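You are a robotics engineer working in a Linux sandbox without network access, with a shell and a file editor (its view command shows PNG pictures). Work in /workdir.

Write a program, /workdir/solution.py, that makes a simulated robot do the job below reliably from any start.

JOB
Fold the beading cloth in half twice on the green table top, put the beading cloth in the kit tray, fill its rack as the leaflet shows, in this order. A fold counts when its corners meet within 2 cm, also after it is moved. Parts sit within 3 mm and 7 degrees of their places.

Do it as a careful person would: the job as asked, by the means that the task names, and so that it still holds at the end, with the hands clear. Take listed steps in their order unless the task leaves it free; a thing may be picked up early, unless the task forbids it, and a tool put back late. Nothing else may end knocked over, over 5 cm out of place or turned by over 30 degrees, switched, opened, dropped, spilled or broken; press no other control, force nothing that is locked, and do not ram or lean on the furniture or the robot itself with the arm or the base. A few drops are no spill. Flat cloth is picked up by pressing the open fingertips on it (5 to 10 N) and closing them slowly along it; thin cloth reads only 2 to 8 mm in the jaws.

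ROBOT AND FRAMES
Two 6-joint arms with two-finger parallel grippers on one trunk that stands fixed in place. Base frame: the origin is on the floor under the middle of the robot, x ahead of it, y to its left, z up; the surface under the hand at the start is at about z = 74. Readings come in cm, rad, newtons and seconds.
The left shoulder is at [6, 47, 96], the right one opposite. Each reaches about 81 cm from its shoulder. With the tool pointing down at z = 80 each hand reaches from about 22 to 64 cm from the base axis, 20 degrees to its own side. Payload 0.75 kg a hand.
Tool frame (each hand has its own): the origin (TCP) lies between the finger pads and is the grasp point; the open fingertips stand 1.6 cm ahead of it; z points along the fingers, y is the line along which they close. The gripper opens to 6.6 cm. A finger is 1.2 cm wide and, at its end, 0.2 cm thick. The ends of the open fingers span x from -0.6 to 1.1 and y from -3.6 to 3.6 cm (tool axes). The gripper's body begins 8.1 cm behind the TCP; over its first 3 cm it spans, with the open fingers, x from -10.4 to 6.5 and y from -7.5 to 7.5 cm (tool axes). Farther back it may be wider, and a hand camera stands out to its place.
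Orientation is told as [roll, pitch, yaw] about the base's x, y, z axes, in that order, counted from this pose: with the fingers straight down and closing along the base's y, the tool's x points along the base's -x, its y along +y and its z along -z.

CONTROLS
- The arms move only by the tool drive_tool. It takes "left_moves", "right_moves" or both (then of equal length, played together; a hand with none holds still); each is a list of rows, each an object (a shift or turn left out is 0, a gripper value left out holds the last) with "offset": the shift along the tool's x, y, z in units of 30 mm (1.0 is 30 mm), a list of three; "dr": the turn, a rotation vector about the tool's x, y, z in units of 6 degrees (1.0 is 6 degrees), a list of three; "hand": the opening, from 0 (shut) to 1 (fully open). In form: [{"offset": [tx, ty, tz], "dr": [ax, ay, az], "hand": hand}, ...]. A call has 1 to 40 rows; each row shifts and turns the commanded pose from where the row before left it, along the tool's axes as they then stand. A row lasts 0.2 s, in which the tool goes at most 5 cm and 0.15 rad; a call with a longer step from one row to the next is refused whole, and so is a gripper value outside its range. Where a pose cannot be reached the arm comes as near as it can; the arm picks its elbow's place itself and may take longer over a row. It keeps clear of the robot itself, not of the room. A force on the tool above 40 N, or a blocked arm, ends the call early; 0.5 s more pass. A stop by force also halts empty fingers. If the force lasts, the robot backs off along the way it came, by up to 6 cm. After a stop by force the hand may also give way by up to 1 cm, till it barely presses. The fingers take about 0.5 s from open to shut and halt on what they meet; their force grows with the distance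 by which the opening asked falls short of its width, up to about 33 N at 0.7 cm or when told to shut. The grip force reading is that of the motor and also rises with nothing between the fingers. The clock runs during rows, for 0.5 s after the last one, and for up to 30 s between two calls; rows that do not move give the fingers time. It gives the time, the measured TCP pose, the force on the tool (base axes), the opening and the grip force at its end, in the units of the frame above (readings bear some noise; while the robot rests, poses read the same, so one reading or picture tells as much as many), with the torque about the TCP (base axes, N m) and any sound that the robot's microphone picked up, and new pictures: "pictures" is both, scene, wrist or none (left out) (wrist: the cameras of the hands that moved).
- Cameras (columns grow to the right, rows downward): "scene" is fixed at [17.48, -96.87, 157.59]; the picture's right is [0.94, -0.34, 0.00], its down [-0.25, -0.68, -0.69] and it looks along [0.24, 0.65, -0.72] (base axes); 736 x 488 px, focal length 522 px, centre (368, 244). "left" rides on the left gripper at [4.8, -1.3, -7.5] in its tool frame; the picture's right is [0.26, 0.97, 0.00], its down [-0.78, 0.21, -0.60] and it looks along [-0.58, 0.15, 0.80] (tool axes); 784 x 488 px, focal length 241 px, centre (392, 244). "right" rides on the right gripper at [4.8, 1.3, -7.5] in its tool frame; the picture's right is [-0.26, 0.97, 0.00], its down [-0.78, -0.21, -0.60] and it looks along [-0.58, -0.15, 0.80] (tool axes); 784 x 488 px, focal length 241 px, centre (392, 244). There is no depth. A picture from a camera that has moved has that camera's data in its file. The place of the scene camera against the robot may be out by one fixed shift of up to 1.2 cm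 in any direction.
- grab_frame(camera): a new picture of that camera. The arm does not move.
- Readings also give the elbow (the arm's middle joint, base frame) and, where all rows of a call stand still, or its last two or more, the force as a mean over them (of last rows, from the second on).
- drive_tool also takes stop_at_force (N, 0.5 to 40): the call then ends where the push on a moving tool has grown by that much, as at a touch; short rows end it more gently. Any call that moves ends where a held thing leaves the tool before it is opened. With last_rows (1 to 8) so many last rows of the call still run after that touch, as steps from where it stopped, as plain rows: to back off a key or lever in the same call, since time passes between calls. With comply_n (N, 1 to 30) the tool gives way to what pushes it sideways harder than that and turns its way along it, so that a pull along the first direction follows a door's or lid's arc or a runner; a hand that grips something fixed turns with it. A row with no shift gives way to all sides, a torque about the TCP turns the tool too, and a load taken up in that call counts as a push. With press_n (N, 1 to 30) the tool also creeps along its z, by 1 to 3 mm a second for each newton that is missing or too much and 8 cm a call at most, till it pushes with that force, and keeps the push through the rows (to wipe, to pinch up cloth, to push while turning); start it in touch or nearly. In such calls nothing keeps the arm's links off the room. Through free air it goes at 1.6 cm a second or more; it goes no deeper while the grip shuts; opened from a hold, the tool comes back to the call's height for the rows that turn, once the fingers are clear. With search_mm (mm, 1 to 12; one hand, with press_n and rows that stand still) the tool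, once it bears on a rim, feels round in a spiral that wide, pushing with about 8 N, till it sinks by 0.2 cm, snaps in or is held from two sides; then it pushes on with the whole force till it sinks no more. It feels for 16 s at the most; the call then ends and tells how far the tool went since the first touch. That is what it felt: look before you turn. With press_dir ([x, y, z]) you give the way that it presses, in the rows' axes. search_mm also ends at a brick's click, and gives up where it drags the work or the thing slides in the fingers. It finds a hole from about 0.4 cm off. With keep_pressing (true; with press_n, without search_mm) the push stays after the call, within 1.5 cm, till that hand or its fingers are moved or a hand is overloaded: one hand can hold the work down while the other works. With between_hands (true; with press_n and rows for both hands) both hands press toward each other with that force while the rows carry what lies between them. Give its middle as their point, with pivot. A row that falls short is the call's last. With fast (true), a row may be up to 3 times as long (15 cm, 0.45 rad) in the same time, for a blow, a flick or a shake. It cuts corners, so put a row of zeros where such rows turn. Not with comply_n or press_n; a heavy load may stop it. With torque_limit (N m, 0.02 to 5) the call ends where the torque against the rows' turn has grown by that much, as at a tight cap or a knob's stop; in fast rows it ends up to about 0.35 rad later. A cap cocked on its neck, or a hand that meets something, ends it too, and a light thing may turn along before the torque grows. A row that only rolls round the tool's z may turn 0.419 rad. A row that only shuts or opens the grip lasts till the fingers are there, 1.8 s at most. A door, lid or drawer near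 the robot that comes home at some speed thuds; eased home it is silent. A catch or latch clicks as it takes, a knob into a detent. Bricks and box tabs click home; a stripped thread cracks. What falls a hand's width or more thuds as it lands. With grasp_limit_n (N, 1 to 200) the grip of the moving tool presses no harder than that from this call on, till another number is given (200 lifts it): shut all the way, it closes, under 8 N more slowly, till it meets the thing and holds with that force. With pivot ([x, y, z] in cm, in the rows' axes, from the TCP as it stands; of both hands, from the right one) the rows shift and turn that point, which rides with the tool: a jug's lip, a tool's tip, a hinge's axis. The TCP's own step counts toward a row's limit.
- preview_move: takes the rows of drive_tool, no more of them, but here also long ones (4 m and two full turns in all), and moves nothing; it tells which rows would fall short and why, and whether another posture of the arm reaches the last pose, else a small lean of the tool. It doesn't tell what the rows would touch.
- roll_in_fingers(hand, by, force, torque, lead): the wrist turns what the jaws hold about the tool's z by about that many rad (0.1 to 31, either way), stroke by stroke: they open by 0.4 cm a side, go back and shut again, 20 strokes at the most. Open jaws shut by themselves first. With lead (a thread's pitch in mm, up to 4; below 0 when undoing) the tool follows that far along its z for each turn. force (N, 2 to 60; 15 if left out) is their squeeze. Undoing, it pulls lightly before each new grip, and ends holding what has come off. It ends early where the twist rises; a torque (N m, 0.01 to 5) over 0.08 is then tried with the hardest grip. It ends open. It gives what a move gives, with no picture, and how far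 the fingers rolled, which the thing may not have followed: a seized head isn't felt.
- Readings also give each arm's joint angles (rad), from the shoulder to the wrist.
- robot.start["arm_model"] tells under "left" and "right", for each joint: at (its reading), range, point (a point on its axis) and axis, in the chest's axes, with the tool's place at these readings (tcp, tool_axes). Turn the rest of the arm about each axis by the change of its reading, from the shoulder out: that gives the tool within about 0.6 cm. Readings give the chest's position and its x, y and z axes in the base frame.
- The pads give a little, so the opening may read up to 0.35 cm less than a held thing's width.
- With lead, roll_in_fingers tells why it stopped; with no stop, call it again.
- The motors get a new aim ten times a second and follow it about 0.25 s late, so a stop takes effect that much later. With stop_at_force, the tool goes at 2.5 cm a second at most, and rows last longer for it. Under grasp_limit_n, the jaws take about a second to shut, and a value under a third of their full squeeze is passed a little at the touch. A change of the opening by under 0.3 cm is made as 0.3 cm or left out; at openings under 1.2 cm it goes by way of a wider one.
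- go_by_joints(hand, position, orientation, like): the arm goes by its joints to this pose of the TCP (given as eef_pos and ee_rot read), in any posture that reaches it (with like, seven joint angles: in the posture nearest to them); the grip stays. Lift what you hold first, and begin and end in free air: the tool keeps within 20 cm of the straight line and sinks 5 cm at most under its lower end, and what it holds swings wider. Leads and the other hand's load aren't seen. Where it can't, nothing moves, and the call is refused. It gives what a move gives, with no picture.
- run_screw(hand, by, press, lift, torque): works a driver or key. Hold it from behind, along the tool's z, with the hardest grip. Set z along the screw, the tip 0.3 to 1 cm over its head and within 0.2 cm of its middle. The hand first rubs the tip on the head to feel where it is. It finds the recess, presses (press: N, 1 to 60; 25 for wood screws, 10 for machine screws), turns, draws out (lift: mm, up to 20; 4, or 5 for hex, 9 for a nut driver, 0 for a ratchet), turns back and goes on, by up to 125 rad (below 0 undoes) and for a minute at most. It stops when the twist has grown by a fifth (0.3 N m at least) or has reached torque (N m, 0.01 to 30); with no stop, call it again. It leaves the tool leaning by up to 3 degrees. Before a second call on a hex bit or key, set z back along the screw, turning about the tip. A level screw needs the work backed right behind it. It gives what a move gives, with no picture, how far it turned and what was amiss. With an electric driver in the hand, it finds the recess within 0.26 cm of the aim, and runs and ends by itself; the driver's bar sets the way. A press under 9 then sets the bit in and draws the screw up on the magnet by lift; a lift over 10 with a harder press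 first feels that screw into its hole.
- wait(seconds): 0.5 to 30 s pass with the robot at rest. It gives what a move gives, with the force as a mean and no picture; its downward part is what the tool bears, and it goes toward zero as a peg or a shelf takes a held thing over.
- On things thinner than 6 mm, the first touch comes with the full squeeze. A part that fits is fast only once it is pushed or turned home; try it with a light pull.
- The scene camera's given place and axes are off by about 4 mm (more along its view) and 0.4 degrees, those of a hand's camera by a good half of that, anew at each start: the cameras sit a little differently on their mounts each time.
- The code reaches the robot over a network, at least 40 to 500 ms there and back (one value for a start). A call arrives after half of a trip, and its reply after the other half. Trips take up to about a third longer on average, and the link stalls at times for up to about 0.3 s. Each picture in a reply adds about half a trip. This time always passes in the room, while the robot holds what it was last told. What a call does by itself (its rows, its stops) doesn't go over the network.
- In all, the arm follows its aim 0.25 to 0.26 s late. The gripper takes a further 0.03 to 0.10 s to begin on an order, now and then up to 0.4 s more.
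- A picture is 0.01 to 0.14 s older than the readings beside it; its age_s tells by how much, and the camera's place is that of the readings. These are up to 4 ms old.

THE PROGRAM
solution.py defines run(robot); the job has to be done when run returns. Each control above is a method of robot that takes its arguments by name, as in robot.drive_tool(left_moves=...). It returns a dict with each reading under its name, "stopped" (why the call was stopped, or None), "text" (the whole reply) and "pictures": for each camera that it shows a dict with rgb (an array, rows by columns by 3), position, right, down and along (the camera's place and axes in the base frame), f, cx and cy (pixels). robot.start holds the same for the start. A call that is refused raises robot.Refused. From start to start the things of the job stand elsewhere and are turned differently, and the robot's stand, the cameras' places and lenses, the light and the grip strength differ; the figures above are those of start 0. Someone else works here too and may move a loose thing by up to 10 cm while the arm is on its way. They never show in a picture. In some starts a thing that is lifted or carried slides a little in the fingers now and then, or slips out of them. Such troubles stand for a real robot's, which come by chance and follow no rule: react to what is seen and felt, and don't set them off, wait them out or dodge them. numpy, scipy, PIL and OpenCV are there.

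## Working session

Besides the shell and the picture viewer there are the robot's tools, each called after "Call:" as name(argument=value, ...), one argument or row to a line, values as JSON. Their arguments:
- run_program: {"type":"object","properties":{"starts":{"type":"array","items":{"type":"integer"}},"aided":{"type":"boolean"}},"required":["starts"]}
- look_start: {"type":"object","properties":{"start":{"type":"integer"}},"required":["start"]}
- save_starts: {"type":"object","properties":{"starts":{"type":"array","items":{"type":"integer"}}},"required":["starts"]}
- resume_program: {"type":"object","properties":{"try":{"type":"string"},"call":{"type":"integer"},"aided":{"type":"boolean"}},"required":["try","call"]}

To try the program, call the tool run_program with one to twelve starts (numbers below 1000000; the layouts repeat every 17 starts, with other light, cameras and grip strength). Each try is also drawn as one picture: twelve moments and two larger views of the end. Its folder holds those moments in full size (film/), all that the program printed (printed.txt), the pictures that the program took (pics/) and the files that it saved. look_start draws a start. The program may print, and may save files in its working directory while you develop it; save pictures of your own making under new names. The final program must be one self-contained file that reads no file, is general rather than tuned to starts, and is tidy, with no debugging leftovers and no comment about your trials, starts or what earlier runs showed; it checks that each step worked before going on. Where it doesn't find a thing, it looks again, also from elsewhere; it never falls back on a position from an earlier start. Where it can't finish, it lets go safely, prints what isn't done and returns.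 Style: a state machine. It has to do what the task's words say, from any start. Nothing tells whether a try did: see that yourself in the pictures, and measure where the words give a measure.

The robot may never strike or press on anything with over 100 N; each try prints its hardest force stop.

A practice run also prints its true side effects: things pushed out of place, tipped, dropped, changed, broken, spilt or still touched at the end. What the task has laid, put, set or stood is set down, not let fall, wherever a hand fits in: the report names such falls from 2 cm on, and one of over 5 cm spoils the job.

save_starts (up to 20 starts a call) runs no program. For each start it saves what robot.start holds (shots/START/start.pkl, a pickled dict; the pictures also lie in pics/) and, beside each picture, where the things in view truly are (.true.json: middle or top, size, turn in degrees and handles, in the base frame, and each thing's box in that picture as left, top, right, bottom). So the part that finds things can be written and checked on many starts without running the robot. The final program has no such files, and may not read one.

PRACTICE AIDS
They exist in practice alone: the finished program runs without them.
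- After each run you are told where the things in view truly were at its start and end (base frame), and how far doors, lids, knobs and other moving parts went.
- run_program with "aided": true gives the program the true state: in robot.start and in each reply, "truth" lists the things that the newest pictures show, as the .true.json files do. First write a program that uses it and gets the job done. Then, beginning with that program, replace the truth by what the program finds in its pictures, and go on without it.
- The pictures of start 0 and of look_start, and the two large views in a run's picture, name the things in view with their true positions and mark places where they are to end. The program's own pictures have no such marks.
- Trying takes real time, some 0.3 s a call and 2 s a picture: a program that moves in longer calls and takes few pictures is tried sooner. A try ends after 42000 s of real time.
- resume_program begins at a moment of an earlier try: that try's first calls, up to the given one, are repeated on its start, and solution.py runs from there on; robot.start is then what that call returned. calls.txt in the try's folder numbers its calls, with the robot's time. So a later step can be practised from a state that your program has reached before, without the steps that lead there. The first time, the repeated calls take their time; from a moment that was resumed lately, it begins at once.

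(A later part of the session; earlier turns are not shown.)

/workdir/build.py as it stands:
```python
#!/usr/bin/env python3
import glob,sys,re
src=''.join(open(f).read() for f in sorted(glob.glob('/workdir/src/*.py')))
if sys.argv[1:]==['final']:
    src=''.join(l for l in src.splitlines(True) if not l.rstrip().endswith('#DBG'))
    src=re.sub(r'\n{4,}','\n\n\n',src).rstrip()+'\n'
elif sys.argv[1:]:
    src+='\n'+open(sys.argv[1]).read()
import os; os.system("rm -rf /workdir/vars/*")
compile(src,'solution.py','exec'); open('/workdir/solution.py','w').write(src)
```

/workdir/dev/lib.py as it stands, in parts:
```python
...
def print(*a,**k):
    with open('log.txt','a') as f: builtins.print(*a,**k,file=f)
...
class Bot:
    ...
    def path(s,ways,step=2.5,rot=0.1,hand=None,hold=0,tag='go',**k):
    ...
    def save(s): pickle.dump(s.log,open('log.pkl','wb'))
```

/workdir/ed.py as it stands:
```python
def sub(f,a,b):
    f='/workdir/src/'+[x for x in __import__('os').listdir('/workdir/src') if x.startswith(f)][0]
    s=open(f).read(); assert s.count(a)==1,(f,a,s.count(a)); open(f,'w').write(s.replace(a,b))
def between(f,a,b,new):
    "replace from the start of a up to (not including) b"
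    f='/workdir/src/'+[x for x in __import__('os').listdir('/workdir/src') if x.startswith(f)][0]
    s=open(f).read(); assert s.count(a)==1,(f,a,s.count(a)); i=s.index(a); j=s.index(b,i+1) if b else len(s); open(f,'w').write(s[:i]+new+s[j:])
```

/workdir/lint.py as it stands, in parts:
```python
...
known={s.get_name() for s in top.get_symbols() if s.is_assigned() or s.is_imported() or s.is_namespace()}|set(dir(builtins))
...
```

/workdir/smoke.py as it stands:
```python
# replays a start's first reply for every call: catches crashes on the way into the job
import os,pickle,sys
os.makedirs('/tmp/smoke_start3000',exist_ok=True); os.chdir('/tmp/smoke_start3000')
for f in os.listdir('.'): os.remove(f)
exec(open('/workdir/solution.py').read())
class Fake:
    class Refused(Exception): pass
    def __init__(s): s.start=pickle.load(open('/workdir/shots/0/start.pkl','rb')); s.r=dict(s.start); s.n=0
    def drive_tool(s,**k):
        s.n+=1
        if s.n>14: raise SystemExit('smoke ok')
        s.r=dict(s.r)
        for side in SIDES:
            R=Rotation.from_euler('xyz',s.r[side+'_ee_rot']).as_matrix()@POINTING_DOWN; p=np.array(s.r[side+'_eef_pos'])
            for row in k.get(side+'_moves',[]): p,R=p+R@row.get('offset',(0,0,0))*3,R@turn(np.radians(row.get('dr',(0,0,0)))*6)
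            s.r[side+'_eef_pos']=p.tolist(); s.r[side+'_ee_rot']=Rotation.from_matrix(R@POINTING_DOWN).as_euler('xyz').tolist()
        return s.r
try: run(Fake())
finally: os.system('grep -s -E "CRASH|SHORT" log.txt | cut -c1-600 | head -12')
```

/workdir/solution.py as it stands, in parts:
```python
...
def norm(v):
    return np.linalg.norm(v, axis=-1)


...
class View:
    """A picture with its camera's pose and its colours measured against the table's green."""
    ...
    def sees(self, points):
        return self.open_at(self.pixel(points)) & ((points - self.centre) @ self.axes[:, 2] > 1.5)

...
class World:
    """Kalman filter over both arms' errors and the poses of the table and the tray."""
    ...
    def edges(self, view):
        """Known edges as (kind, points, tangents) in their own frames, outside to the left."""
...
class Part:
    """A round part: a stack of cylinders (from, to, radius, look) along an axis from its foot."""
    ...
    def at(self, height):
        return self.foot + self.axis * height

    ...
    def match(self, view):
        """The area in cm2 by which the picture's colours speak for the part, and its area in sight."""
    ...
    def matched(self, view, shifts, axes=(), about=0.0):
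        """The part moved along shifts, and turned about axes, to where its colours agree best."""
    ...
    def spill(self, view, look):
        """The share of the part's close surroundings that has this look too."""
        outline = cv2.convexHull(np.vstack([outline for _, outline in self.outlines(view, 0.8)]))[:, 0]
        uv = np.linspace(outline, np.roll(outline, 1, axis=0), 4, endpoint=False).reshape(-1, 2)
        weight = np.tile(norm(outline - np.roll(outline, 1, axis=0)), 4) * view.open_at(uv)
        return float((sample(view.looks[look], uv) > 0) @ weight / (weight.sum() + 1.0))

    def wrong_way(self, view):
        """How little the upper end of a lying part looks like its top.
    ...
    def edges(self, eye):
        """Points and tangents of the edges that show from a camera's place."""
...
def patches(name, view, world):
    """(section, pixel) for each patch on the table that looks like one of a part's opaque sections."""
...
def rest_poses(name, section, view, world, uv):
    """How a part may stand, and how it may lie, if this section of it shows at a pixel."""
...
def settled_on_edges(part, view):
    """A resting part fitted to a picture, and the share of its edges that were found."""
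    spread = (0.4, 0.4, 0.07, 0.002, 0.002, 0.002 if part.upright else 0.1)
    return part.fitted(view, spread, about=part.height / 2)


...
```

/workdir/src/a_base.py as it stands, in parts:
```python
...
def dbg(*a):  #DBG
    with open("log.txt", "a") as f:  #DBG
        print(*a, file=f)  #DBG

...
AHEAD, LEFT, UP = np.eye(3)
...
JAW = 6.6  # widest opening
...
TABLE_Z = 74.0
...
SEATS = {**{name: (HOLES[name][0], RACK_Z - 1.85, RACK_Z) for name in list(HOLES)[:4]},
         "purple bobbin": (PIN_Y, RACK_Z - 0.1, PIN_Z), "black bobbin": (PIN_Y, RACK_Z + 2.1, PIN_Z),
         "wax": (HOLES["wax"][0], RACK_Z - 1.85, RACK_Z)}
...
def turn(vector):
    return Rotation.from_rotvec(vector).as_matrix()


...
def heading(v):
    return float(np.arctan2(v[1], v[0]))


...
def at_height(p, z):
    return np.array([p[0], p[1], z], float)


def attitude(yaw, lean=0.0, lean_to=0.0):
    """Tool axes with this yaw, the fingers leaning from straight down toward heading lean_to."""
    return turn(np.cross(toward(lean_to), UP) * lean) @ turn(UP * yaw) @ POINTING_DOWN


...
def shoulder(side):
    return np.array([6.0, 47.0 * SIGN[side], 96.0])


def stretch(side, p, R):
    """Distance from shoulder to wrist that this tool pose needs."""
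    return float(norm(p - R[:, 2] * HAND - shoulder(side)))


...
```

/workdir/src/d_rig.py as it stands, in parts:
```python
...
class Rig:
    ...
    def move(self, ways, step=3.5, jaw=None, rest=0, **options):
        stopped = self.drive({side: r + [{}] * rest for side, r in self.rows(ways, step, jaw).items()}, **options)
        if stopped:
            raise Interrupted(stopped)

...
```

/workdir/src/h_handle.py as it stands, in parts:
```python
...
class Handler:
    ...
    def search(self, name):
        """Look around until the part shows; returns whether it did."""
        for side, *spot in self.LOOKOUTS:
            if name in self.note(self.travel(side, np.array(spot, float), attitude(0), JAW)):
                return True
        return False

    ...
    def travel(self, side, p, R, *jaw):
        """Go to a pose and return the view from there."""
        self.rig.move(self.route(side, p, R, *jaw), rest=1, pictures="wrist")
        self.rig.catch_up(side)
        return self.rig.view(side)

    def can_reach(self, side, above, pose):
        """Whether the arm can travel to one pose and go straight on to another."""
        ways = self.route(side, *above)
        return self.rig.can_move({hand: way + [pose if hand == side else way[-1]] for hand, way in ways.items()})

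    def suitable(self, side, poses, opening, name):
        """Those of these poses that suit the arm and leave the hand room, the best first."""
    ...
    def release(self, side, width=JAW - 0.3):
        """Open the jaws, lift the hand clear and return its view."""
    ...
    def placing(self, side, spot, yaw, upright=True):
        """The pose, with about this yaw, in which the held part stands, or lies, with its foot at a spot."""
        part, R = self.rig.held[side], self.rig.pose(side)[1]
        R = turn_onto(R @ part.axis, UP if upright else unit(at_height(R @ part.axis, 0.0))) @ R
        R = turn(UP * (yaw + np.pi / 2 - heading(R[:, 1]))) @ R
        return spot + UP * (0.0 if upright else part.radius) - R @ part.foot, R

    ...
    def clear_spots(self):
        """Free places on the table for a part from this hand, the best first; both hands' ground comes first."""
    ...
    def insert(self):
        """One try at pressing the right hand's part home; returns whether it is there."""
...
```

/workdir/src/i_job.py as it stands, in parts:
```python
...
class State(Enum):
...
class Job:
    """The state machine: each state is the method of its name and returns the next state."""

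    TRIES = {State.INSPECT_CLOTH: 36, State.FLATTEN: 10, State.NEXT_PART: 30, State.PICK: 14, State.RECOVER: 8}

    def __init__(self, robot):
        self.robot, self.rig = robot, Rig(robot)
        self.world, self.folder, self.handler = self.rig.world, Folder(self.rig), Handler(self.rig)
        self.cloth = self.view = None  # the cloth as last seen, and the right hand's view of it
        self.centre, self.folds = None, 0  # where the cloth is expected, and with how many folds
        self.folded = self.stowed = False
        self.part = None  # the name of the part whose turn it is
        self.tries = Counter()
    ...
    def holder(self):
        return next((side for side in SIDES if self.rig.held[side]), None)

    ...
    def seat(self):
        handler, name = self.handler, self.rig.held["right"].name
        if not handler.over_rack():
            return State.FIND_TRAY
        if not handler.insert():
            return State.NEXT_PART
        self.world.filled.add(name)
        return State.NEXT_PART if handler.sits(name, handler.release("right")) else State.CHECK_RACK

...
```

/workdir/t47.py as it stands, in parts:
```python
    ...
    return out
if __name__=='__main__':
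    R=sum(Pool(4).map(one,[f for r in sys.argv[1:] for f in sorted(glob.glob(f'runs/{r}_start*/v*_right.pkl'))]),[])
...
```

View /workdir/v/a.png

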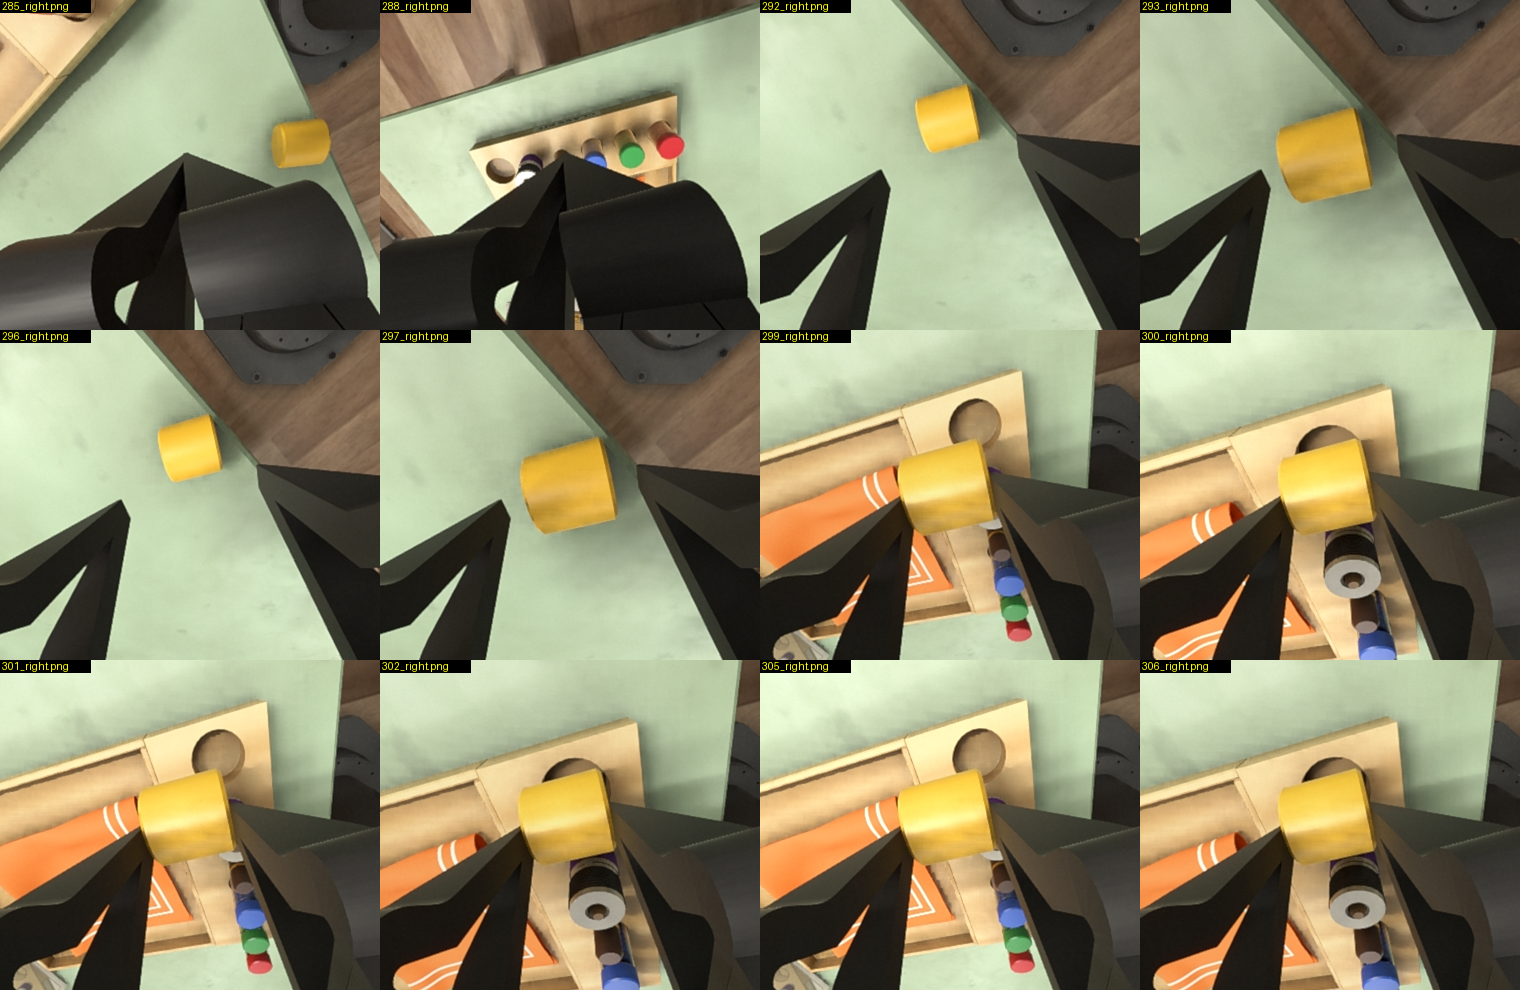

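```bash
cd /workdir && python3 - <<'E'
from PIL import Image, ImageDraw
fs=[f'runs/060_start9424/pics/{n}.png' for n in ('267_left','268_left','271_left','276_left','278_left','278_right','280_right','281_right','282_right','290_right')]
M=Image.new('RGB',(5*314,2*240))
for k,f in enumerate(fs):
    im=Image.open(f).convert('RGB').crop((130,0,654,400)).resize((314,240),Image.LANCZOS)
    d=ImageDraw.Draw(im); d.rectangle((0,0,90,12),fill=(0,0,0)); d.text((2,0),f.split('/')[-1],fill=(255,255,0))
    M.paste(im,((k%5)*314,(k//5)*240))
M.save('v/a.png')
E
grep -v "#DBG" src/f_parts.py | awk '/def trace|def fitted|^def in_the_jaws|def cover|def into/{f=0;s=1;next} /^    def |^def |^class /{s=0} !s'; grep -v "#DBG" src/h_handle.py | sed -n '1,150p'
```

```text
# -------------------------------------------------------------------- parts

class Part:
    """A round part: a stack of cylinders (from, to, radius, look) along an axis from its foot."""

    def __init__(self, name, foot, axis=UP):
        self.name, self.foot, self.axis = name, np.array(foot, float), unit(axis)
        self.height, self.sections = SHAPES[name]
        self.radius = max(section[2] for section in self.sections)
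        self.range, self.score = np.inf, 0.0  # from how far it was seen, and how well

    def at(self, height):
        return self.foot + self.axis * height

    @property
    def middle(self):
        return self.at(self.height / 2)

    @property
    def upright(self):
        return self.axis[2] > 0.9

    def moved(self, shift, rotation=np.eye(3), about=0.0):
        """The part shifted, and turned about the point at this height of its axis."""
        axis = rotation @ self.axis
        return Part(self.name, self.at(about) + shift - axis * about, axis)

    def out_of(self, p, R):
        return Part(self.name, p + R @ self.foot, R @ self.axis)

    def depth_of(self, points):
        """How deep points lie in the part; below zero they are outside."""
        z = (points - self.foot) @ self.axis
        r = norm(points - self.foot - z[..., None] * self.axis)
        return np.max([np.minimum(radius - r, np.minimum(z - low, high - z)) for low, high, radius, _ in self.sections], axis=0)

    def outlines(self, view, margin=0.0):
        """Each section's look and its outline in the picture, the farthest first."""
        ring = circle(np.zeros(3), 1.0, self.axis, 20)[0]
        for low, high, radius, look in sorted(self.sections, key=lambda s: -norm(self.at((s[0] + s[1]) / 2) - view.centre)):
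            rims = np.vstack([self.at(z) + ring * (radius + margin) for z in (low - margin, high + margin)])
            yield look, cv2.convexHull(view.pixel(rims).clip(-2000, 2000).astype(np.float32))[:, 0]

    def match(self, view):
        """The area in cm2 by which the picture's colours speak for the part, and its area in sight."""
        outlines = list(self.outlines(view))
        corners = np.vstack([outline for _, outline in outlines])
        low = np.floor(corners.min(axis=0)).astype(int)
        size = np.ceil(corners.max(axis=0)).astype(int) - low + 1
        if size.max() > 400:
            return 0.0, 0.0
        labels = np.zeros(size[::-1], np.uint8)
        for k, (_, outline) in enumerate(outlines):
            cv2.fillConvexPoly(labels, np.round((outline - low) * 16).astype(np.int32), k + 1, shift=4)
        votes = count = 0.0
        for k, (look, _) in enumerate(outlines):
            uv = np.argwhere(labels == k + 1)[:, ::-1] + low
            u, v = uv[view.open_at(uv)].T
            votes, count = votes + view.looks[look][v, u].sum(), count + len(u)
        cell = ((self.middle - view.centre) @ view.axes[:, 2] / view.lens[0]) ** 2
        return votes * cell, count * cell

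    def matched(self, view, shifts, axes=(), about=0.0):
        """The part moved along shifts, and turned about axes, to where its colours agree best."""
        part, best = self, self.match(view)[0]
        for size in (0.8, 0.4, 0.2, 0.1):
            steps = [(s * size * np.asarray(d), np.eye(3)) for d in shifts for s in (1, -1)]
            steps += [(np.zeros(3), turn(s * size * 0.3 * np.asarray(a))) for a in axes for s in (1, -1)]
            for _ in range(4):
                rated = [(other.match(view)[0], other) for other in (part.moved(*step, about) for step in steps)]
                score, other = max(rated, key=lambda pair: pair[0])
                if score <= best:
                    break
                part, best = other, score
        return part

    def spill(self, view, look):
        """The share of the part's close surroundings that has this look too."""
        outline = cv2.convexHull(np.vstack([outline for _, outline in self.outlines(view, 0.8)]))[:, 0]
        uv = np.linspace(outline, np.roll(outline, 1, axis=0), 4, endpoint=False).reshape(-1, 2)
        weight = np.tile(norm(outline - np.roll(outline, 1, axis=0)), 4) * view.open_at(uv)
        return float((sample(view.looks[look], uv) > 0) @ weight / (weight.sum() + 1.0))

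    def wrong_way(self, view):
        """How little the upper end of a lying part looks like its top.

        A tube's cap is smoother than its beads and the needle case has a brass ring;
        the wax is alike at both ends, so the one that faces the robot is taken.
        """
        aside = unit(np.cross(self.axis, view.centre - self.foot)) * self.radius
        arc = np.array([turn(self.axis * angle) @ aside for angle in np.linspace(-2.2, -0.94, 9)])

        def bands(image, low, high, count):
            return sample(image, view.pixel(self.at(np.linspace(low, high, count)[:, None, None]) + arc))

        if self.name.endswith("tube"):
            return np.median(bands(view.light, 5.48, 6.1, 5).std(axis=0))
        if self.name == "needle case":
            return -np.ptp(np.median(bands(view.light - view.blue, 4.2, 5.3, 12), axis=1))
        return self.axis[0]

    def edges(self, eye):
        """Points and tangents of the edges that show from a camera's place."""
        level = (eye - self.foot) @ self.axis
        aside = eye - self.at(level)
        found = []
        for low, high, radius, _ in self.sections:
            for z, faces_eye in ((low, level < low), (high, level > high)):
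                points, tangents = circle(self.at(z), radius, self.axis, 40)
                front = (points - self.at(z)) @ aside > radius ** 2
                found.append((points[front != faces_eye], tangents[front != faces_eye]))
            if norm(aside) > 1.2 * radius:
                for angle in np.array([1, -1]) * np.arccos(radius / norm(aside)):
                    rim = turn(self.axis * angle) @ unit(aside) * radius
                    found.append(segment(self.at(low) + rim, self.at(high) + rim, int(2.5 * (high - low)) + 1))
        points, tangents = (np.vstack(column) for column in zip(*found))
        rays = points[:, None] + unit(eye - points)[:, None] * np.arange(0.1, 7, 0.15)[:, None]
        shown = self.depth_of(rays).max(axis=1) < 0.02
        return points[shown], tangents[shown]

    def slid(self, view, about):
        """Where a held part's edges show best after it has slid and turned between the pads."""
        shifts = np.stack(np.meshgrid(np.arange(-0.6, 0.61, 0.06), 0.0, np.arange(-0.8, 1.6, 0.1)), axis=-1).reshape(-1, 3)
        rated = []
        for angle in np.radians(np.arange(-22, 22.1, 1.0)):
            part = self.moved(np.zeros(3), turn(LEFT * angle), about)
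            points, tangents = part.edges(view.centre)
            normal, uv = view.edge_normals(points, tangents)[1], view.pixel(points + shifts[:, None])
            step = norm(sample(view.rgb, uv + 1.3 * normal) - sample(view.rgb, uv - 1.3 * normal)) / view.level
            seen = view.open_at(uv)
            score = (np.minimum(step, 0.16) * seen).sum(axis=1) / (seen.sum(axis=1) + 15)
            rated.append((score.max() - 0.02 * abs(angle), part.moved(shifts[score.argmax()])))
        return max(rated, key=lambda pair: pair[0])[1]

def patches(name, view, world):
    """(section, pixel) for each patch on the table that looks like one of a part's opaque sections."""
    sections = [section for section in SHAPES[name][1] if not section[3].endswith("beads")]
    by_top = cv2.dilate((view.looks[sections[-1][3]] > 0).astype(np.uint8), np.ones((15, 15), np.uint8))
    for section in sections:
        mask = by_top * (view.looks[section[3]] > 0) * (view.blind == 0)
        _, _, stats, centres = cv2.connectedComponentsWithStats(cv2.morphologyEx(mask, cv2.MORPH_OPEN, np.ones((3, 3), np.uint8)))
        for pixels, uv in zip(stats[1:, cv2.CC_STAT_AREA], centres[1:]):
            spot = view.on_plane(uv, TABLE_Z + 2.0)
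            area = pixels * ((spot - view.centre) @ view.axes[:, 2] / view.lens[0]) ** 2
            if 0.4 < area < 60 and norm(spot - view.centre) < 55 and world.on_table(spot, -6.0):
                yield section, uv


def rest_poses(name, section, view, world, uv):
    """How a part may stand, and how it may lie, if this section of it shows at a pixel."""
    model = Part(name, np.zeros(3))
    low, high = section[:2]
    floor = float(world.floor(view.on_plane(uv, TABLE_Z + model.height / 2)))
    standing = Part(name, at_height(view.on_plane(uv, floor + 0.3 * low + 0.7 * high), floor))
    spot = view.on_plane(uv, floor + model.radius)
    lying = [Part(name, spot - toward(a) * (low + high) / 2, toward(a)) for a in np.radians(np.arange(0, 360, 20))]
    return [standing] + sorted(lying, key=lambda part: -part.match(view)[0])[:2]


def settled_on_edges(part, view):
    """A resting part fitted to a picture, and the share of its edges that were found."""
    spread = (0.4, 0.4, 0.07, 0.002, 0.002, 0.002 if part.upright else 0.1)
    return part.fitted(view, spread, about=part.height / 2)


def is_at(part, view):
    """Whether a picture shows a resting part where it is thought to be."""
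    seen, share = settled_on_edges(part.matched(view, (AHEAD, LEFT)), view)
    return share > 0.2 and seen.match(view)[0] > 0 and norm(seen.middle - part.middle) < 1.0


def find_parts(view, world, names):
    """The loose parts of these names that a picture shows, each with a score up to 2."""
    candidates = []
    for name in names:
        for section, uv in patches(name, view, world):
            for guess in rest_poses(name, section, view, world, uv):
                part = guess.matched(view, (AHEAD, LEFT), () if guess.upright else (UP,), guess.height / 2)
                ways = [part]
                if not part.upright and not name.endswith("bobbin"):
                    ways.append(Part(name, part.at(part.height), -part.axis))
                part, share = min((settled_on_edges(way, view) for way in ways), key=lambda fit: fit[0].wrong_way(view))
                votes, in_sight = part.match(view)
                part.range = float(norm(part.middle - view.centre))
                likeness = share + votes / max(in_sight, 1.0) - 2 * part.spill(view, section[3])
                # From afar a standing part looks much like a lying one, and is the likelier.
                part.score = likeness - (0.0 if part.upright else 0.2 + 0.03 * max(part.range - 22, 0.0))
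                whole = view.sees(part.edges(view.centre)[0]).mean() > 0.6
                plain = part.score > 0.7 or likeness > 1.1 and not world.in_tray(part.middle, 1.5)
                if whole and plain and world.on_table(part.middle, 0.8):
                    candidates.append(part)
    found, seated = {}, [world.seat(name) for name in world.filled]
    for part in sorted(candidates, key=lambda part: -part.score):
        rays = view.centre + np.linspace(0.5, 1.5, 80)[:, None] * (part.middle - view.centre)
        if part.name not in found and all(other.depth_of(rays).max() < 0 for other in (*found.values(), *seated)):
            found[part.name] = part
    return found


def hand_points(opening):
    """Points all over the outside of a gripper, in the tool frame."""
    hulls = [place_finger(hull, opening, sign) for hull in FINGER_HULLS for sign in (1, -1)] + list(BODY_HULLS)
    points = np.vstack([np.linspace(hull[:, None], hull[None], 7).reshape(-1, 3) for hull in hulls])
    return np.unique(points.round(1), axis=0)


class Handler:
    """Finds the loose parts, picks them up, stands them on the table and seats them in the rack."""

    CLEAR_Z = 84.0  # carried at this height, a part's foot passes over everything
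    HOVER_Z = 84.0  # the TCP's height for a close look
    REACH = 58.0
    LOOKOUTS = (("left", 30, 30, 98), ("left", 42, 32, 98), ("left", 54, 32, 96), ("right", 30, -10, 96),
                ("left", 36, 48, 98), ("right", 44, -16, 96), ("right", 26, -36, 94), ("left", 22, 20, 96),
                ("left", 52, 50, 96), ("right", 44, -46, 96))
    # Parts that look somewhat like their empty places need more edges and colour to count as seated.
    PROOF = {"needle case": (0.4, 0.55), "black bobbin": (0.55, -0.3)}

    def __init__(self, rig):
        self.rig, self.world = rig, rig.world
        self.known = {}  # the loose parts as last seen

    def note(self, view):
        """Remember the loose parts that a picture shows, and return them."""
        taken = self.world.filled | {part.name for part in self.rig.held.values() if part}
        found = find_parts(view, self.world, [name for name in SEATS if name not in taken])
        for name, part in found.items():
            old = self.known.get(name)
            if not old or part.range < max(old.range, 25) or norm(part.middle - old.middle) > 5:
                self.known[name] = part
        return found

    def search(self, name):
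        """Look around until the part shows; returns whether it did."""
        for side, *spot in self.LOOKOUTS:
            if name in self.note(self.travel(side, np.array(spot, float), attitude(0), JAW)):
                return True
        return False

    def raised(self, side, p, R):
        """This pose, lifted until the hand and what it holds pass over everything."""
        part, body = self.rig.held[side], np.vstack(BODY_HULLS) @ R[2]
        ends = [R[2] @ part.at(z) - part.radius * norm((R @ part.axis)[:2]) for z in (0, part.height)] if part else []
        return at_height(p, max(p[2], self.CLEAR_Z - min(-TIP, *body, *ends))), R

    def hover(self, p, R):
        """The pose from which the fingers go straight ahead to this one."""
        return p + R[:, 2] * min((self.HOVER_Z - p[2]) / min(R[2, 2], -0.5), 0.0), R

    def way_to(self, side, p, R, *jaw):
        """Three poses: up, then where the wrist untwists if it has to, then across to this one."""
        up = self.raised(side, *self.rig.pose(side))
        shift, swing = p - up[0], turn_between(up[1], R)
        direct = all(wrist_is_easy(side, up[0] + t * shift, turn(t * swing) @ up[1]) for t in np.linspace(0.1, 0.9, 9))
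        untwisted = PARKED[side][0], attitude(heading(up[0] + shift / 2 - shoulder(side)))
        return [up, up if direct else untwisted, (p, R, *jaw)]

    def route(self, side, p, R, *jaw):
        """The ways that take a hand up, across and down to a pose while the other hand makes way."""
        other, over = OTHER[side], self.raised(side, p, R)
        ways = {side: self.way_to(side, *over, *jaw) + [over, (p, R)]}
        if norm(self.rig.pose(other)[0] - PARKED[other][0]) > 6:
            ways[other] = self.way_to(other, *PARKED[other]) + [PARKED[other]] * 2
        return ways

    def travel(self, side, p, R, *jaw):
        """Go to a pose and return the view from there."""
        self.rig.move(self.route(side, p, R, *jaw), rest=1, pictures="wrist")
        self.rig.catch_up(side)
        return self.rig.view(side)

    def can_reach(self, side, above, pose):
        """Whether the arm can travel to one pose and go straight on to another."""
        ways = self.route(side, *above)
        return self.rig.can_move({hand: way + [pose if hand == side else way[-1]] for hand, way in ways.items()})

    def suitable(self, side, poses, opening, name):
        """Those of these poses that suit the arm and leave the hand room, the best first."""
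        others = [part for part in self.known.values() if part.name != name] + self.world.on_rack()
        hand, rated = hand_points(opening), []
        for p, R in poses:
            way = ((p, R), self.raised(side, p, R), self.raised(side, *self.hover(p, R)))
            if stretch(side, p, R) > self.REACH:
                continue
            if not all(stretch(side, *pose) < self.REACH + 1.5 and wrist_is_easy(side, *pose) for pose in way):
                continue
            points = p + hand @ R.T
            room = min([1.2] + [-part.depth_of(points).max() for part in others if norm(part.middle - p) < 18])
            if room > 0.1 and (points[:, 2] - self.world.floor(points) > np.where(hand[:, 2] < -6.9, 0.7, -0.15)).all():
                twist = abs(wrap(heading(R[:, 1]) - np.pi / 2 - heading(p - shoulder(side))))
                rated.append((0.15 * twist + 1.5 * np.arccos(min(-R[2, 2], 1.0)) - room, p, R))
        return [(p, R) for _, p, R in sorted(rated, key=lambda item: item[0])]

    @staticmethod
    def width(part):
        return 2 * part.radius + 2.2

    def grip(self, part, R):
        """Where the TCP goes to take a part: the fingertips stay above the ground, and above the rack later on."""
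        sunk = max(RACK_Z - SEATS[part.name][1], 0.0)
        p = part.at(max(part.height - 1.7, 0.9 * sunk + 1.35)) - R @ PAD
        tips = p[2] + FINGER_EDGES[:, 0] @ R[2]
        return p + UP * max(0.0, float(self.world.floor(part.middle)) + 0.3 - tips.min())

    def grips(self, part, side, axes):
        """The best few (hand, pose) for taking a part with one of these tool axes."""
        poses = self.suitable(side, [(self.grip(part, R), R) for R in axes], self.width(part), part.name)
        return [(side, pose) for pose in poses[:10]]

    def righting_grips(self, part):
        """Grips that take a lying part at such a slant that it can be stood up."""
        axes = [attitude(heading(part.axis) + flip, lean, heading(-part.axis))
                for flip in (0, np.pi) for lean in np.radians(np.arange(34, 57, 4))]
        axes = [R for R in axes if ((self.grip(part, R) + np.vstack(BODY_HULLS) @ R.T - part.foot) @ part.axis).min() > 1.2]
        return self.grips(part, "right", axes) + self.grips(part, "left", axes)

    def all_grips(self, part):
        """The grips for a part, the most useful first."""
        if not part.upright:
            yield from self.righting_grips(part)
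        yaws = np.radians(np.arange(0, 360, 15)) if part.upright else heading(part.axis) + np.array([0, np.pi])
        for side, leans in (("right", [0]), ("left", [0, 6, 12, 18, 24, 30, -12, -24]), ("right", [8, 16, 24, 32, -12, -24])):
            yield from self.grips(part, side, [attitude(yaw, lean, yaw) for yaw in yaws for lean in np.radians(leans)])

    def plan(self, part):
        """The hand and the tool axes for taking a part, or None."""
        return next(((side, pose[1]) for side, pose in self.all_grips(part)
                     if self.can_reach(side, self.hover(*pose), pose)), None)

    def straddle(self, side, part, R):
        """Bring the open fingers down around a part; returns it as seen from there, or None where it has gone."""
        rig = self.rig
        for _ in range(3):
            p = self.grip(part, R)
            rig.settle({side: self.hover(p, R)}, within=0.3, tries=2, rise=1.8, pictures="wrist")
            if not is_at(part, rig.view(side)):
                return None
            view = rig.look({side: [(p, R)]}, step=2.0, rest=1)[side]
            seen, share = settled_on_edges(part.matched(view, (AHEAD, LEFT)), view)
            off = self.grip(seen, R) - rig.pose(side)[0]
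            if share > 0.25 and (abs(at_height(off, 0.0) @ R) < [0.4, 0.6, 1.0]).all():
                return seen
            rig.move({side: [(self.hover(*rig.pose(side))[0] + UP, R)]}, step=2.0)
            if share > 0.25:
                part = seen
        return None
```

View /workdir/v/a.png

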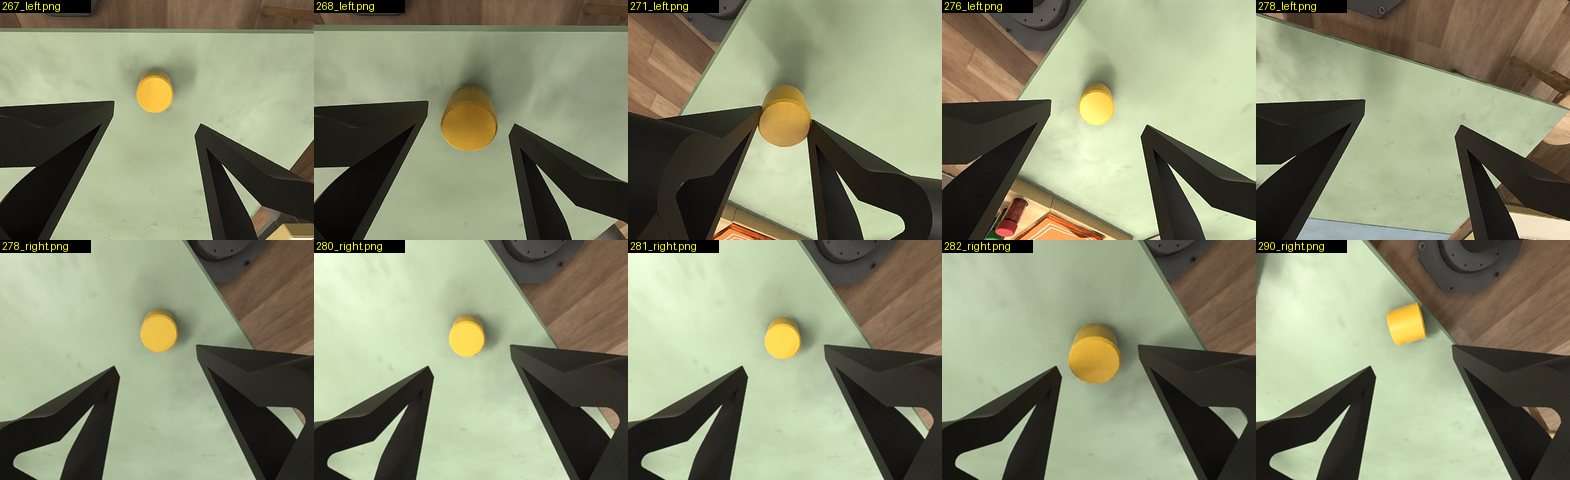

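```bash
cd /workdir && cat > e31.py <<'E'
# from a moment when all but the wax is done
_ft=Job.find_tray
def _find_tray(self):
    self.stowed=self.folded=True
    self.centre=np.zeros(3)
    self.world.filled=set(list(SEATS)[:-1])
    return _ft(self)
Job.find_tray=_find_tray
E
./build.py e31.py && python3 lint.py; OMP_NUM_THREADS=1 python3 smoke.py 2>&1 | tail -2 | cut -c1-100; sed -n '238,246p' runs/060_start9424/calls.txt | cut -c1-160
```

```text
unused ['info', 'pairs', 'why']
long []
Stopping: the step 'find tray' keeps failing.
Not done: put the wax in the rack.
238 578.8 s drive_tool
239 580.3 s drive_tool
240 583.3 s drive_tool
241 584.6 s drive_tool
242 585.7 s drive_tool
243 589.4 s drive_tool
244 590.4 s preview_move
245 594.1 s drive_tool
246 596.6 s drive_tool
```

Call:
resume_program(
  try="060_start9424",
  call=243,
  aided=true,
)

```text
start 9424: the program ran to its end; ended at 686 s after 40 calls; force stops 0; side effects: none; picture: runs/061_start9424/film.png
truly, at the start (base frame, cm): beading cloth middle [49.6, 0.8, 74.1], its own corners [[32.3, 16.8, 74.1], [33.8, -15.5, 74.1], [66.1, -14.5, 74.1], [64.5, 17.7, 74.1]], 100% lying open; green table top top [59.5, 3.0, 74.0], turned -90.0 degrees; kit tray top [55.0, -30.5, 74.5], turned -90.0 degrees; sample tube middle [60.6, 35.7, 77.2], turned -172.0 degrees; sample tube middle [32.8, 32.9, 77.2], turned -83.0 degrees; sample tube middle [41.4, 51.8, 77.2], turned -52.0 degrees; needle case middle [38.1, 35.2, 77.2], turned -90.0 degrees; thread bobbin middle [56.8, 44.3, 75.1], turned 25.0 degrees; thread bobbin middle [52.5, 27.3, 75.1], turned -8.0 degrees; beeswax cake middle [34.6, 40.2, 75.7], turned -114.0 degrees; kit tray middle [51.0, -30.5, 77.5], turned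 -90.0 degrees
truly, at the end (base frame, cm): beading cloth middle [53.2, -30.0, 75.0], its own corners [[44.9, -22.3, 74.7], [45.3, -22.7, 74.9], [45.1, -23.3, 75.2], [45.4, -22.5, 74.6]], 26% lying open; green table top top [59.5, 3.0, 74.0], turned -90.0 degrees; kit tray top [55.0, -30.5, 74.5], turned -90.0 degrees; sample tube middle [38.5, -20.6, 77.8], turned 173.0 degrees; sample tube middle [38.5, -24.5, 77.8], turned -82.0 degrees; sample tube middle [38.5, -28.3, 77.8], turned -82.0 degrees; needle case middle [38.6, -32.1, 77.8], turned -101.0 degrees; thread bobbin middle [38.5, -35.8, 77.5], turned 0.0 degrees; thread bobbin middle [38.6, -35.8, 79.7], turned -8.0 degrees; beeswax cake middle [38.5, -40.0, 76.3], turned -176.0 degrees; kit tray middle [51.0, -30.5, 77.5], turned -90.0 degrees
The job is done.
```

```bash
cd /workdir && grep -E "^STATE|STOOD|held " runs/061_start9424/log.txt | cut -c1-100 | tr '\n' ';' | cut -c1-900; echo; ls runs/061_start9424/*.pkl | xargs -n1 basename | tr '\n' ' '; echo; cat vv.py | head -40; cat runs/060_start9424/pics/290_right.json | cut -c1-700; python3 - <<'E'
import pickle,sys,glob
sys.path.insert(0,'.')
d=pickle.load(open(sorted(glob.glob('runs/061_start9424/v*_right.pkl'))[3],'rb'))
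print([t for t in d['truth'] if 'wax' in t['name']])
E
ls -d runs/0[345]*_start*/ | wc -l; ls runs/0[345]*_start*/v*.pkl | wc -l; nproc
```

```text
STATE CALIBRATE ;STATE FIND_TRAY ;STATE NEXT_PART ;STATE SEARCH wax;STATE PICK wax;STATE NEXT_PART wax;STATE SET_DOWN wax;     held [-2.39  0.03  2.93] [45.55 -0.15] 0.72 0.74;STOOD wax [33.72  0.27 74.18] [ 0.63 -0.45];STATE NEXT_PART wax;STATE PICK wax;STATE NEXT_PART wax;STATE SEAT wax;     held [-0.2  -0.01  3.5 ] [0.65 0.1 ] 0.66 0.68;STATE NEXT_PART wax;STATE CHECK_RACK ;

v001_left.pkl v001_right.pkl v002_left.pkl v002_right.pkl v003_left.pkl v004_left.pkl v005_left.pkl v006_right.pkl v007_right.pkl v009_right.pkl v010_right.pkl v012_right.pkl v017_right.pkl v018_right.pkl v020_right.pkl v021_right.pkl v023_right.pkl v024_right.pkl v027_right.pkl v028_right.pkl v029_right.pkl v033_right.pkl v034_right.pkl 
import sys,glob,re,pickle,cv2
# vv.py RUN TAG starts..: write the right-hand view dumped at the call that TAG follows, print its path
for s in sys.argv[3:]:
    L=open(f'runs/{sys.argv[1]}_start{s}/log.txt').read().splitlines()
    for tag in sys.argv[2].split(','):
        for k in [i for i,l in enumerate(L) if l.startswith(tag+' TRUE')][:1]:
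            n=int(re.findall(r'(?m)^  \[(\d+)\]','\n'.join(L[:k]))[-1]); d=pickle.load(open(f'runs/{sys.argv[1]}_start{s}/v{n:03d}_right.pkl','rb'))
            cv2.imwrite(f'v/{tag}_{s}.png',d['pic']['rgb'][...,::-1]); print(f'v/{tag}_{s}.png')
{"position": [28.4, -6.35, 91.8], "right": [-0.689, 0.7247, -0.0143], "down": [0.5712, 0.555, 0.6047], "along": [0.446, 0.4085, -0.7963], "f": 241.4, "cx": 392.0, "cy": 244.0, "age_s": 0.016}
[{'name': 'beeswax cake', 'centre': [31.9, -4.1, 75.7], 'size': [3.5, 3.3, 3.4], 'yaw': -120.0, 'tilt': 90, 'foot_top_z': [73.5, 77.8]}]
225
4520
2
```

```bash
cd /workdir && cat > t72.py <<'E'
import sys,glob,pickle,numpy as np
from multiprocessing import Pool
import solution as S
sys.modules['__main__'].__dict__.update({k:v for k,v in S.__dict__.items() if not k.startswith('__')})
def load(f):
    d=pickle.load(open(f,'rb'))
    w=S.World(); w.__dict__.update(d['world'])
    v=S.View(d['pic']); v.centre,v.axes=d['centre'],d['axes']
    v.blind=np.unpackbits(d['blind'])[:v.blind.size].reshape(v.blind.shape).astype(np.uint8)
    return d,w,v
def scores(v,w,near):
    best={True:(-9,0,0),False:(-9,0,0)}
    for section,uv in S.patches('wax',v,w):
        for g in S.rest_poses('wax',section,v,w,uv):
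            p=g.matched(v,(S.AHEAD,S.LEFT),() if g.upright else (S.UP,),g.height/2)
            ways=[p]+([] if p.upright else [S.Part('wax',p.at(p.height),-p.axis)])
            p,share=min((S.settled_on_edges(x,v) for x in ways),key=lambda f:f[0].wrong_way(v))
            if np.linalg.norm((p.middle-near)[:2])>3 or v.sees(p.edges(v.centre)[0]).mean()<=0.6: continue
            votes,sight=p.match(v)
            best[p.upright]=max(best[p.upright],(share+votes/max(sight,1)-2*p.spill(v,section[3]),share,votes/max(sight,1)))
    return best
def one(f):
    try:
        d=pickle.load(open(f,'rb'))
        t=[t for t in d['truth'] or [] if 'wax' in t['name']]
        if not t or (d['held'] and d['held']['name']=='wax'): return
        t=t[0]; c=np.array(t['centre']); r=np.linalg.norm(c-d['centre'])
        if abs(c[2]-75.7)>0.15 or r>30: return
        d,w,v=load(f); b=scores(v,w,c)
        return f,t.get('tilt',0),r,b[True],b[False]
    except Exception as e: return None
if __name__=='__main__':
    fs=sorted(glob.glob('runs/0[3456]*_start*/v*.pkl'))
    with Pool(2) as P: R=[r for r in P.map(one,fs,20) if r]
    pickle.dump(R,open('wax.pkl','wb')); print(len(R))
E
time OMP_NUM_THREADS=1 python3 t72.py; python3 - <<'E'
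import pickle,numpy as np
R=[r for r in pickle.load(open('/workdir/wax.pkl','rb')) if max(r[3][0],r[4][0])>0.7]
for lab,sel in (('standing',[r for r in R if r[1]<20]),('lying',[r for r in R if r[1]>70])):
    for lo,hi in ((0,13),(13,18),(18,22),(22,26),(26,30)):
        d=np.array([r[4][0]-r[3][0] for r in sel if lo<=r[2]<hi and min(r[3][0],r[4][0])>-9])
        if len(d): print(lab,lo,hi,len(d),'lying minus standing: min/5/50/95/max',np.round(np.percentile(d,[0,5,50,95,100]),2))
for r in R:
    if r[1]>70: print(r[0][5:],'%.0f'%r[2],np.round(r[3],2),np.round(r[4],2))
E
```

```text
1144
standing 0 13 90 lying minus standing: min/5/50/95/max [-0.98 -0.76 -0.62 -0.37 -0.25]
standing 13 18 239 lying minus standing: min/5/50/95/max [-0.97 -0.76 -0.6  -0.37 -0.04]
standing 18 22 65 lying minus standing: min/5/50/95/max [-0.67 -0.52 -0.36  0.04  0.23]
standing 22 26 45 lying minus standing: min/5/50/95/max [-0.48 -0.39 -0.24 -0.09  0.02]
standing 26 30 36 lying minus standing: min/5/50/95/max [-0.62 -0.56 -0.29 -0.13 -0.11]
lying 0 13 1 lying minus standing: min/5/50/95/max [-0.15 -0.15 -0.15 -0.15 -0.15]
lying 18 22 2 lying minus standing: min/5/50/95/max [0.27 0.28 0.33 0.39 0.39]
lying 26 30 1 lying minus standing: min/5/50/95/max [0.68 0.68 0.68 0.68 0.68]
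061_start9424/v006_right.pkl 29 [0.99 0.18 0.81] [1.67 0.71 0.95]
061_start9424/v007_right.pkl 19 [1.24 0.41 0.83] [1.64 0.73 0.9 ]
061_start9424/v009_right.pkl 20 [1.24 0.39 0.84] [1.51 0.61 0.9 ]
061_start9424/v010_right.pkl 11 [1.   0.25 0.76] [0.85 0.23 0.74]
real	1m44.371s
user	2m46.774s
sys	0m12.599s
```

```bash
cd /workdir && cat > e32.py <<'E'
# cloth, then the wax alone: it is laid on its side, looked at from all round, and then has to be seated
_np=Job.next_part
_st={'laid':False}
def _next_part(self):
    h,rig=self.handler,self.rig
    self.part='wax'
    if 'wax' in self.world.filled: return State.FINISH
    side=self.holder()
    if side and not _st['laid']:
        _st['laid']=True
        part=rig.held[side]
        done=False
        for spot in h.clear_spots()[:60:3]:
            poses=[]
            for yaw in np.radians(np.arange(0,360,30)):
                for sign in (1,-1):
                    R=h.placing(side,spot,yaw,True)[1]
                    R=turn(R[:,1]*sign*np.radians(58))@R
                    poses.append((spot+UP*3.0-R@part.middle,R))
            for p,R in h.suitable(side,poses,JAW,'wax')[:2]:
                if h.can_reach(side,(p+UP*3,R),(p,R)):
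                    h.travel(side,p+UP*3,R); rig.move({side:[(p,R)]},step=1.5,rest=1); h.release(side); done=True; break
            if done: break
        dbg('LAIDWAX',done)
        self.robot.wait(seconds=8)
        h.known.pop('wax',None)
        if done and h.search('wax'):
            c=h.known['wax'].middle
            for a in (-60,-30,0,30,60,90):
                R=attitude(heading(c-shoulder('right'))+np.radians(a))
                if stretch('right',at_height(c,84.0),R)<59: h.travel('right',at_height(c,84.0),R,5.7)
            h.known['wax']=Part('wax',at_height(c,TABLE_Z))   # as if taken for standing from afar
        dbg('GO ON')
        return State.NEXT_PART
    if side:
        return State.SEAT if side=='right' and rig.held[side].axis[2]<-0.9 else State.SET_DOWN
    return State.PICK if 'wax' in h.known else State.SEARCH
Job.next_part=_next_part
E
PYTHONPATH=. python3 - <<'E'
from ed import *
sub('f','''(0.0 if part.upright else 0.2 + 0.03 * max(part.range - 22, 0.0))''','''(0.0 if part.upright else 0.03 * max(part.range - 15.5, 0.0))''')
sub('i','''        if not handler.insert():
            return State.NEXT_PART
''','''        if not handler.insert():  # after three misses the part is set down and taken anew
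            return State.NEXT_PART if self.tries[State.SEAT, self.part] % 3 else State.SET_DOWN
''')
sub('i','''    TRIES = {State.INSPECT_CLOTH: 36, State.FLATTEN: 10, State.NEXT_PART: 30, State.PICK: 14, State.RECOVER: 8}
''','''    TRIES = {State.INSPECT_CLOTH: 36, State.FLATTEN: 10, State.NEXT_PART: 36, State.PICK: 16,
             State.SET_DOWN: 9, State.SEAT: 9, State.RECOVER: 8}
''')
E
./build.py e32.py && python3 lint.py; OMP_NUM_THREADS=1 python3 smoke.py 2>&1 | tail -2 | cut -c1-100
```

```text
unused ['_np', 'info', 'pairs', 'why']
long []
Stopping: the step 'find tray' keeps failing.
Not done: fold the cloth twice with its corners together, put the cloth in the tray, put the red tub
```

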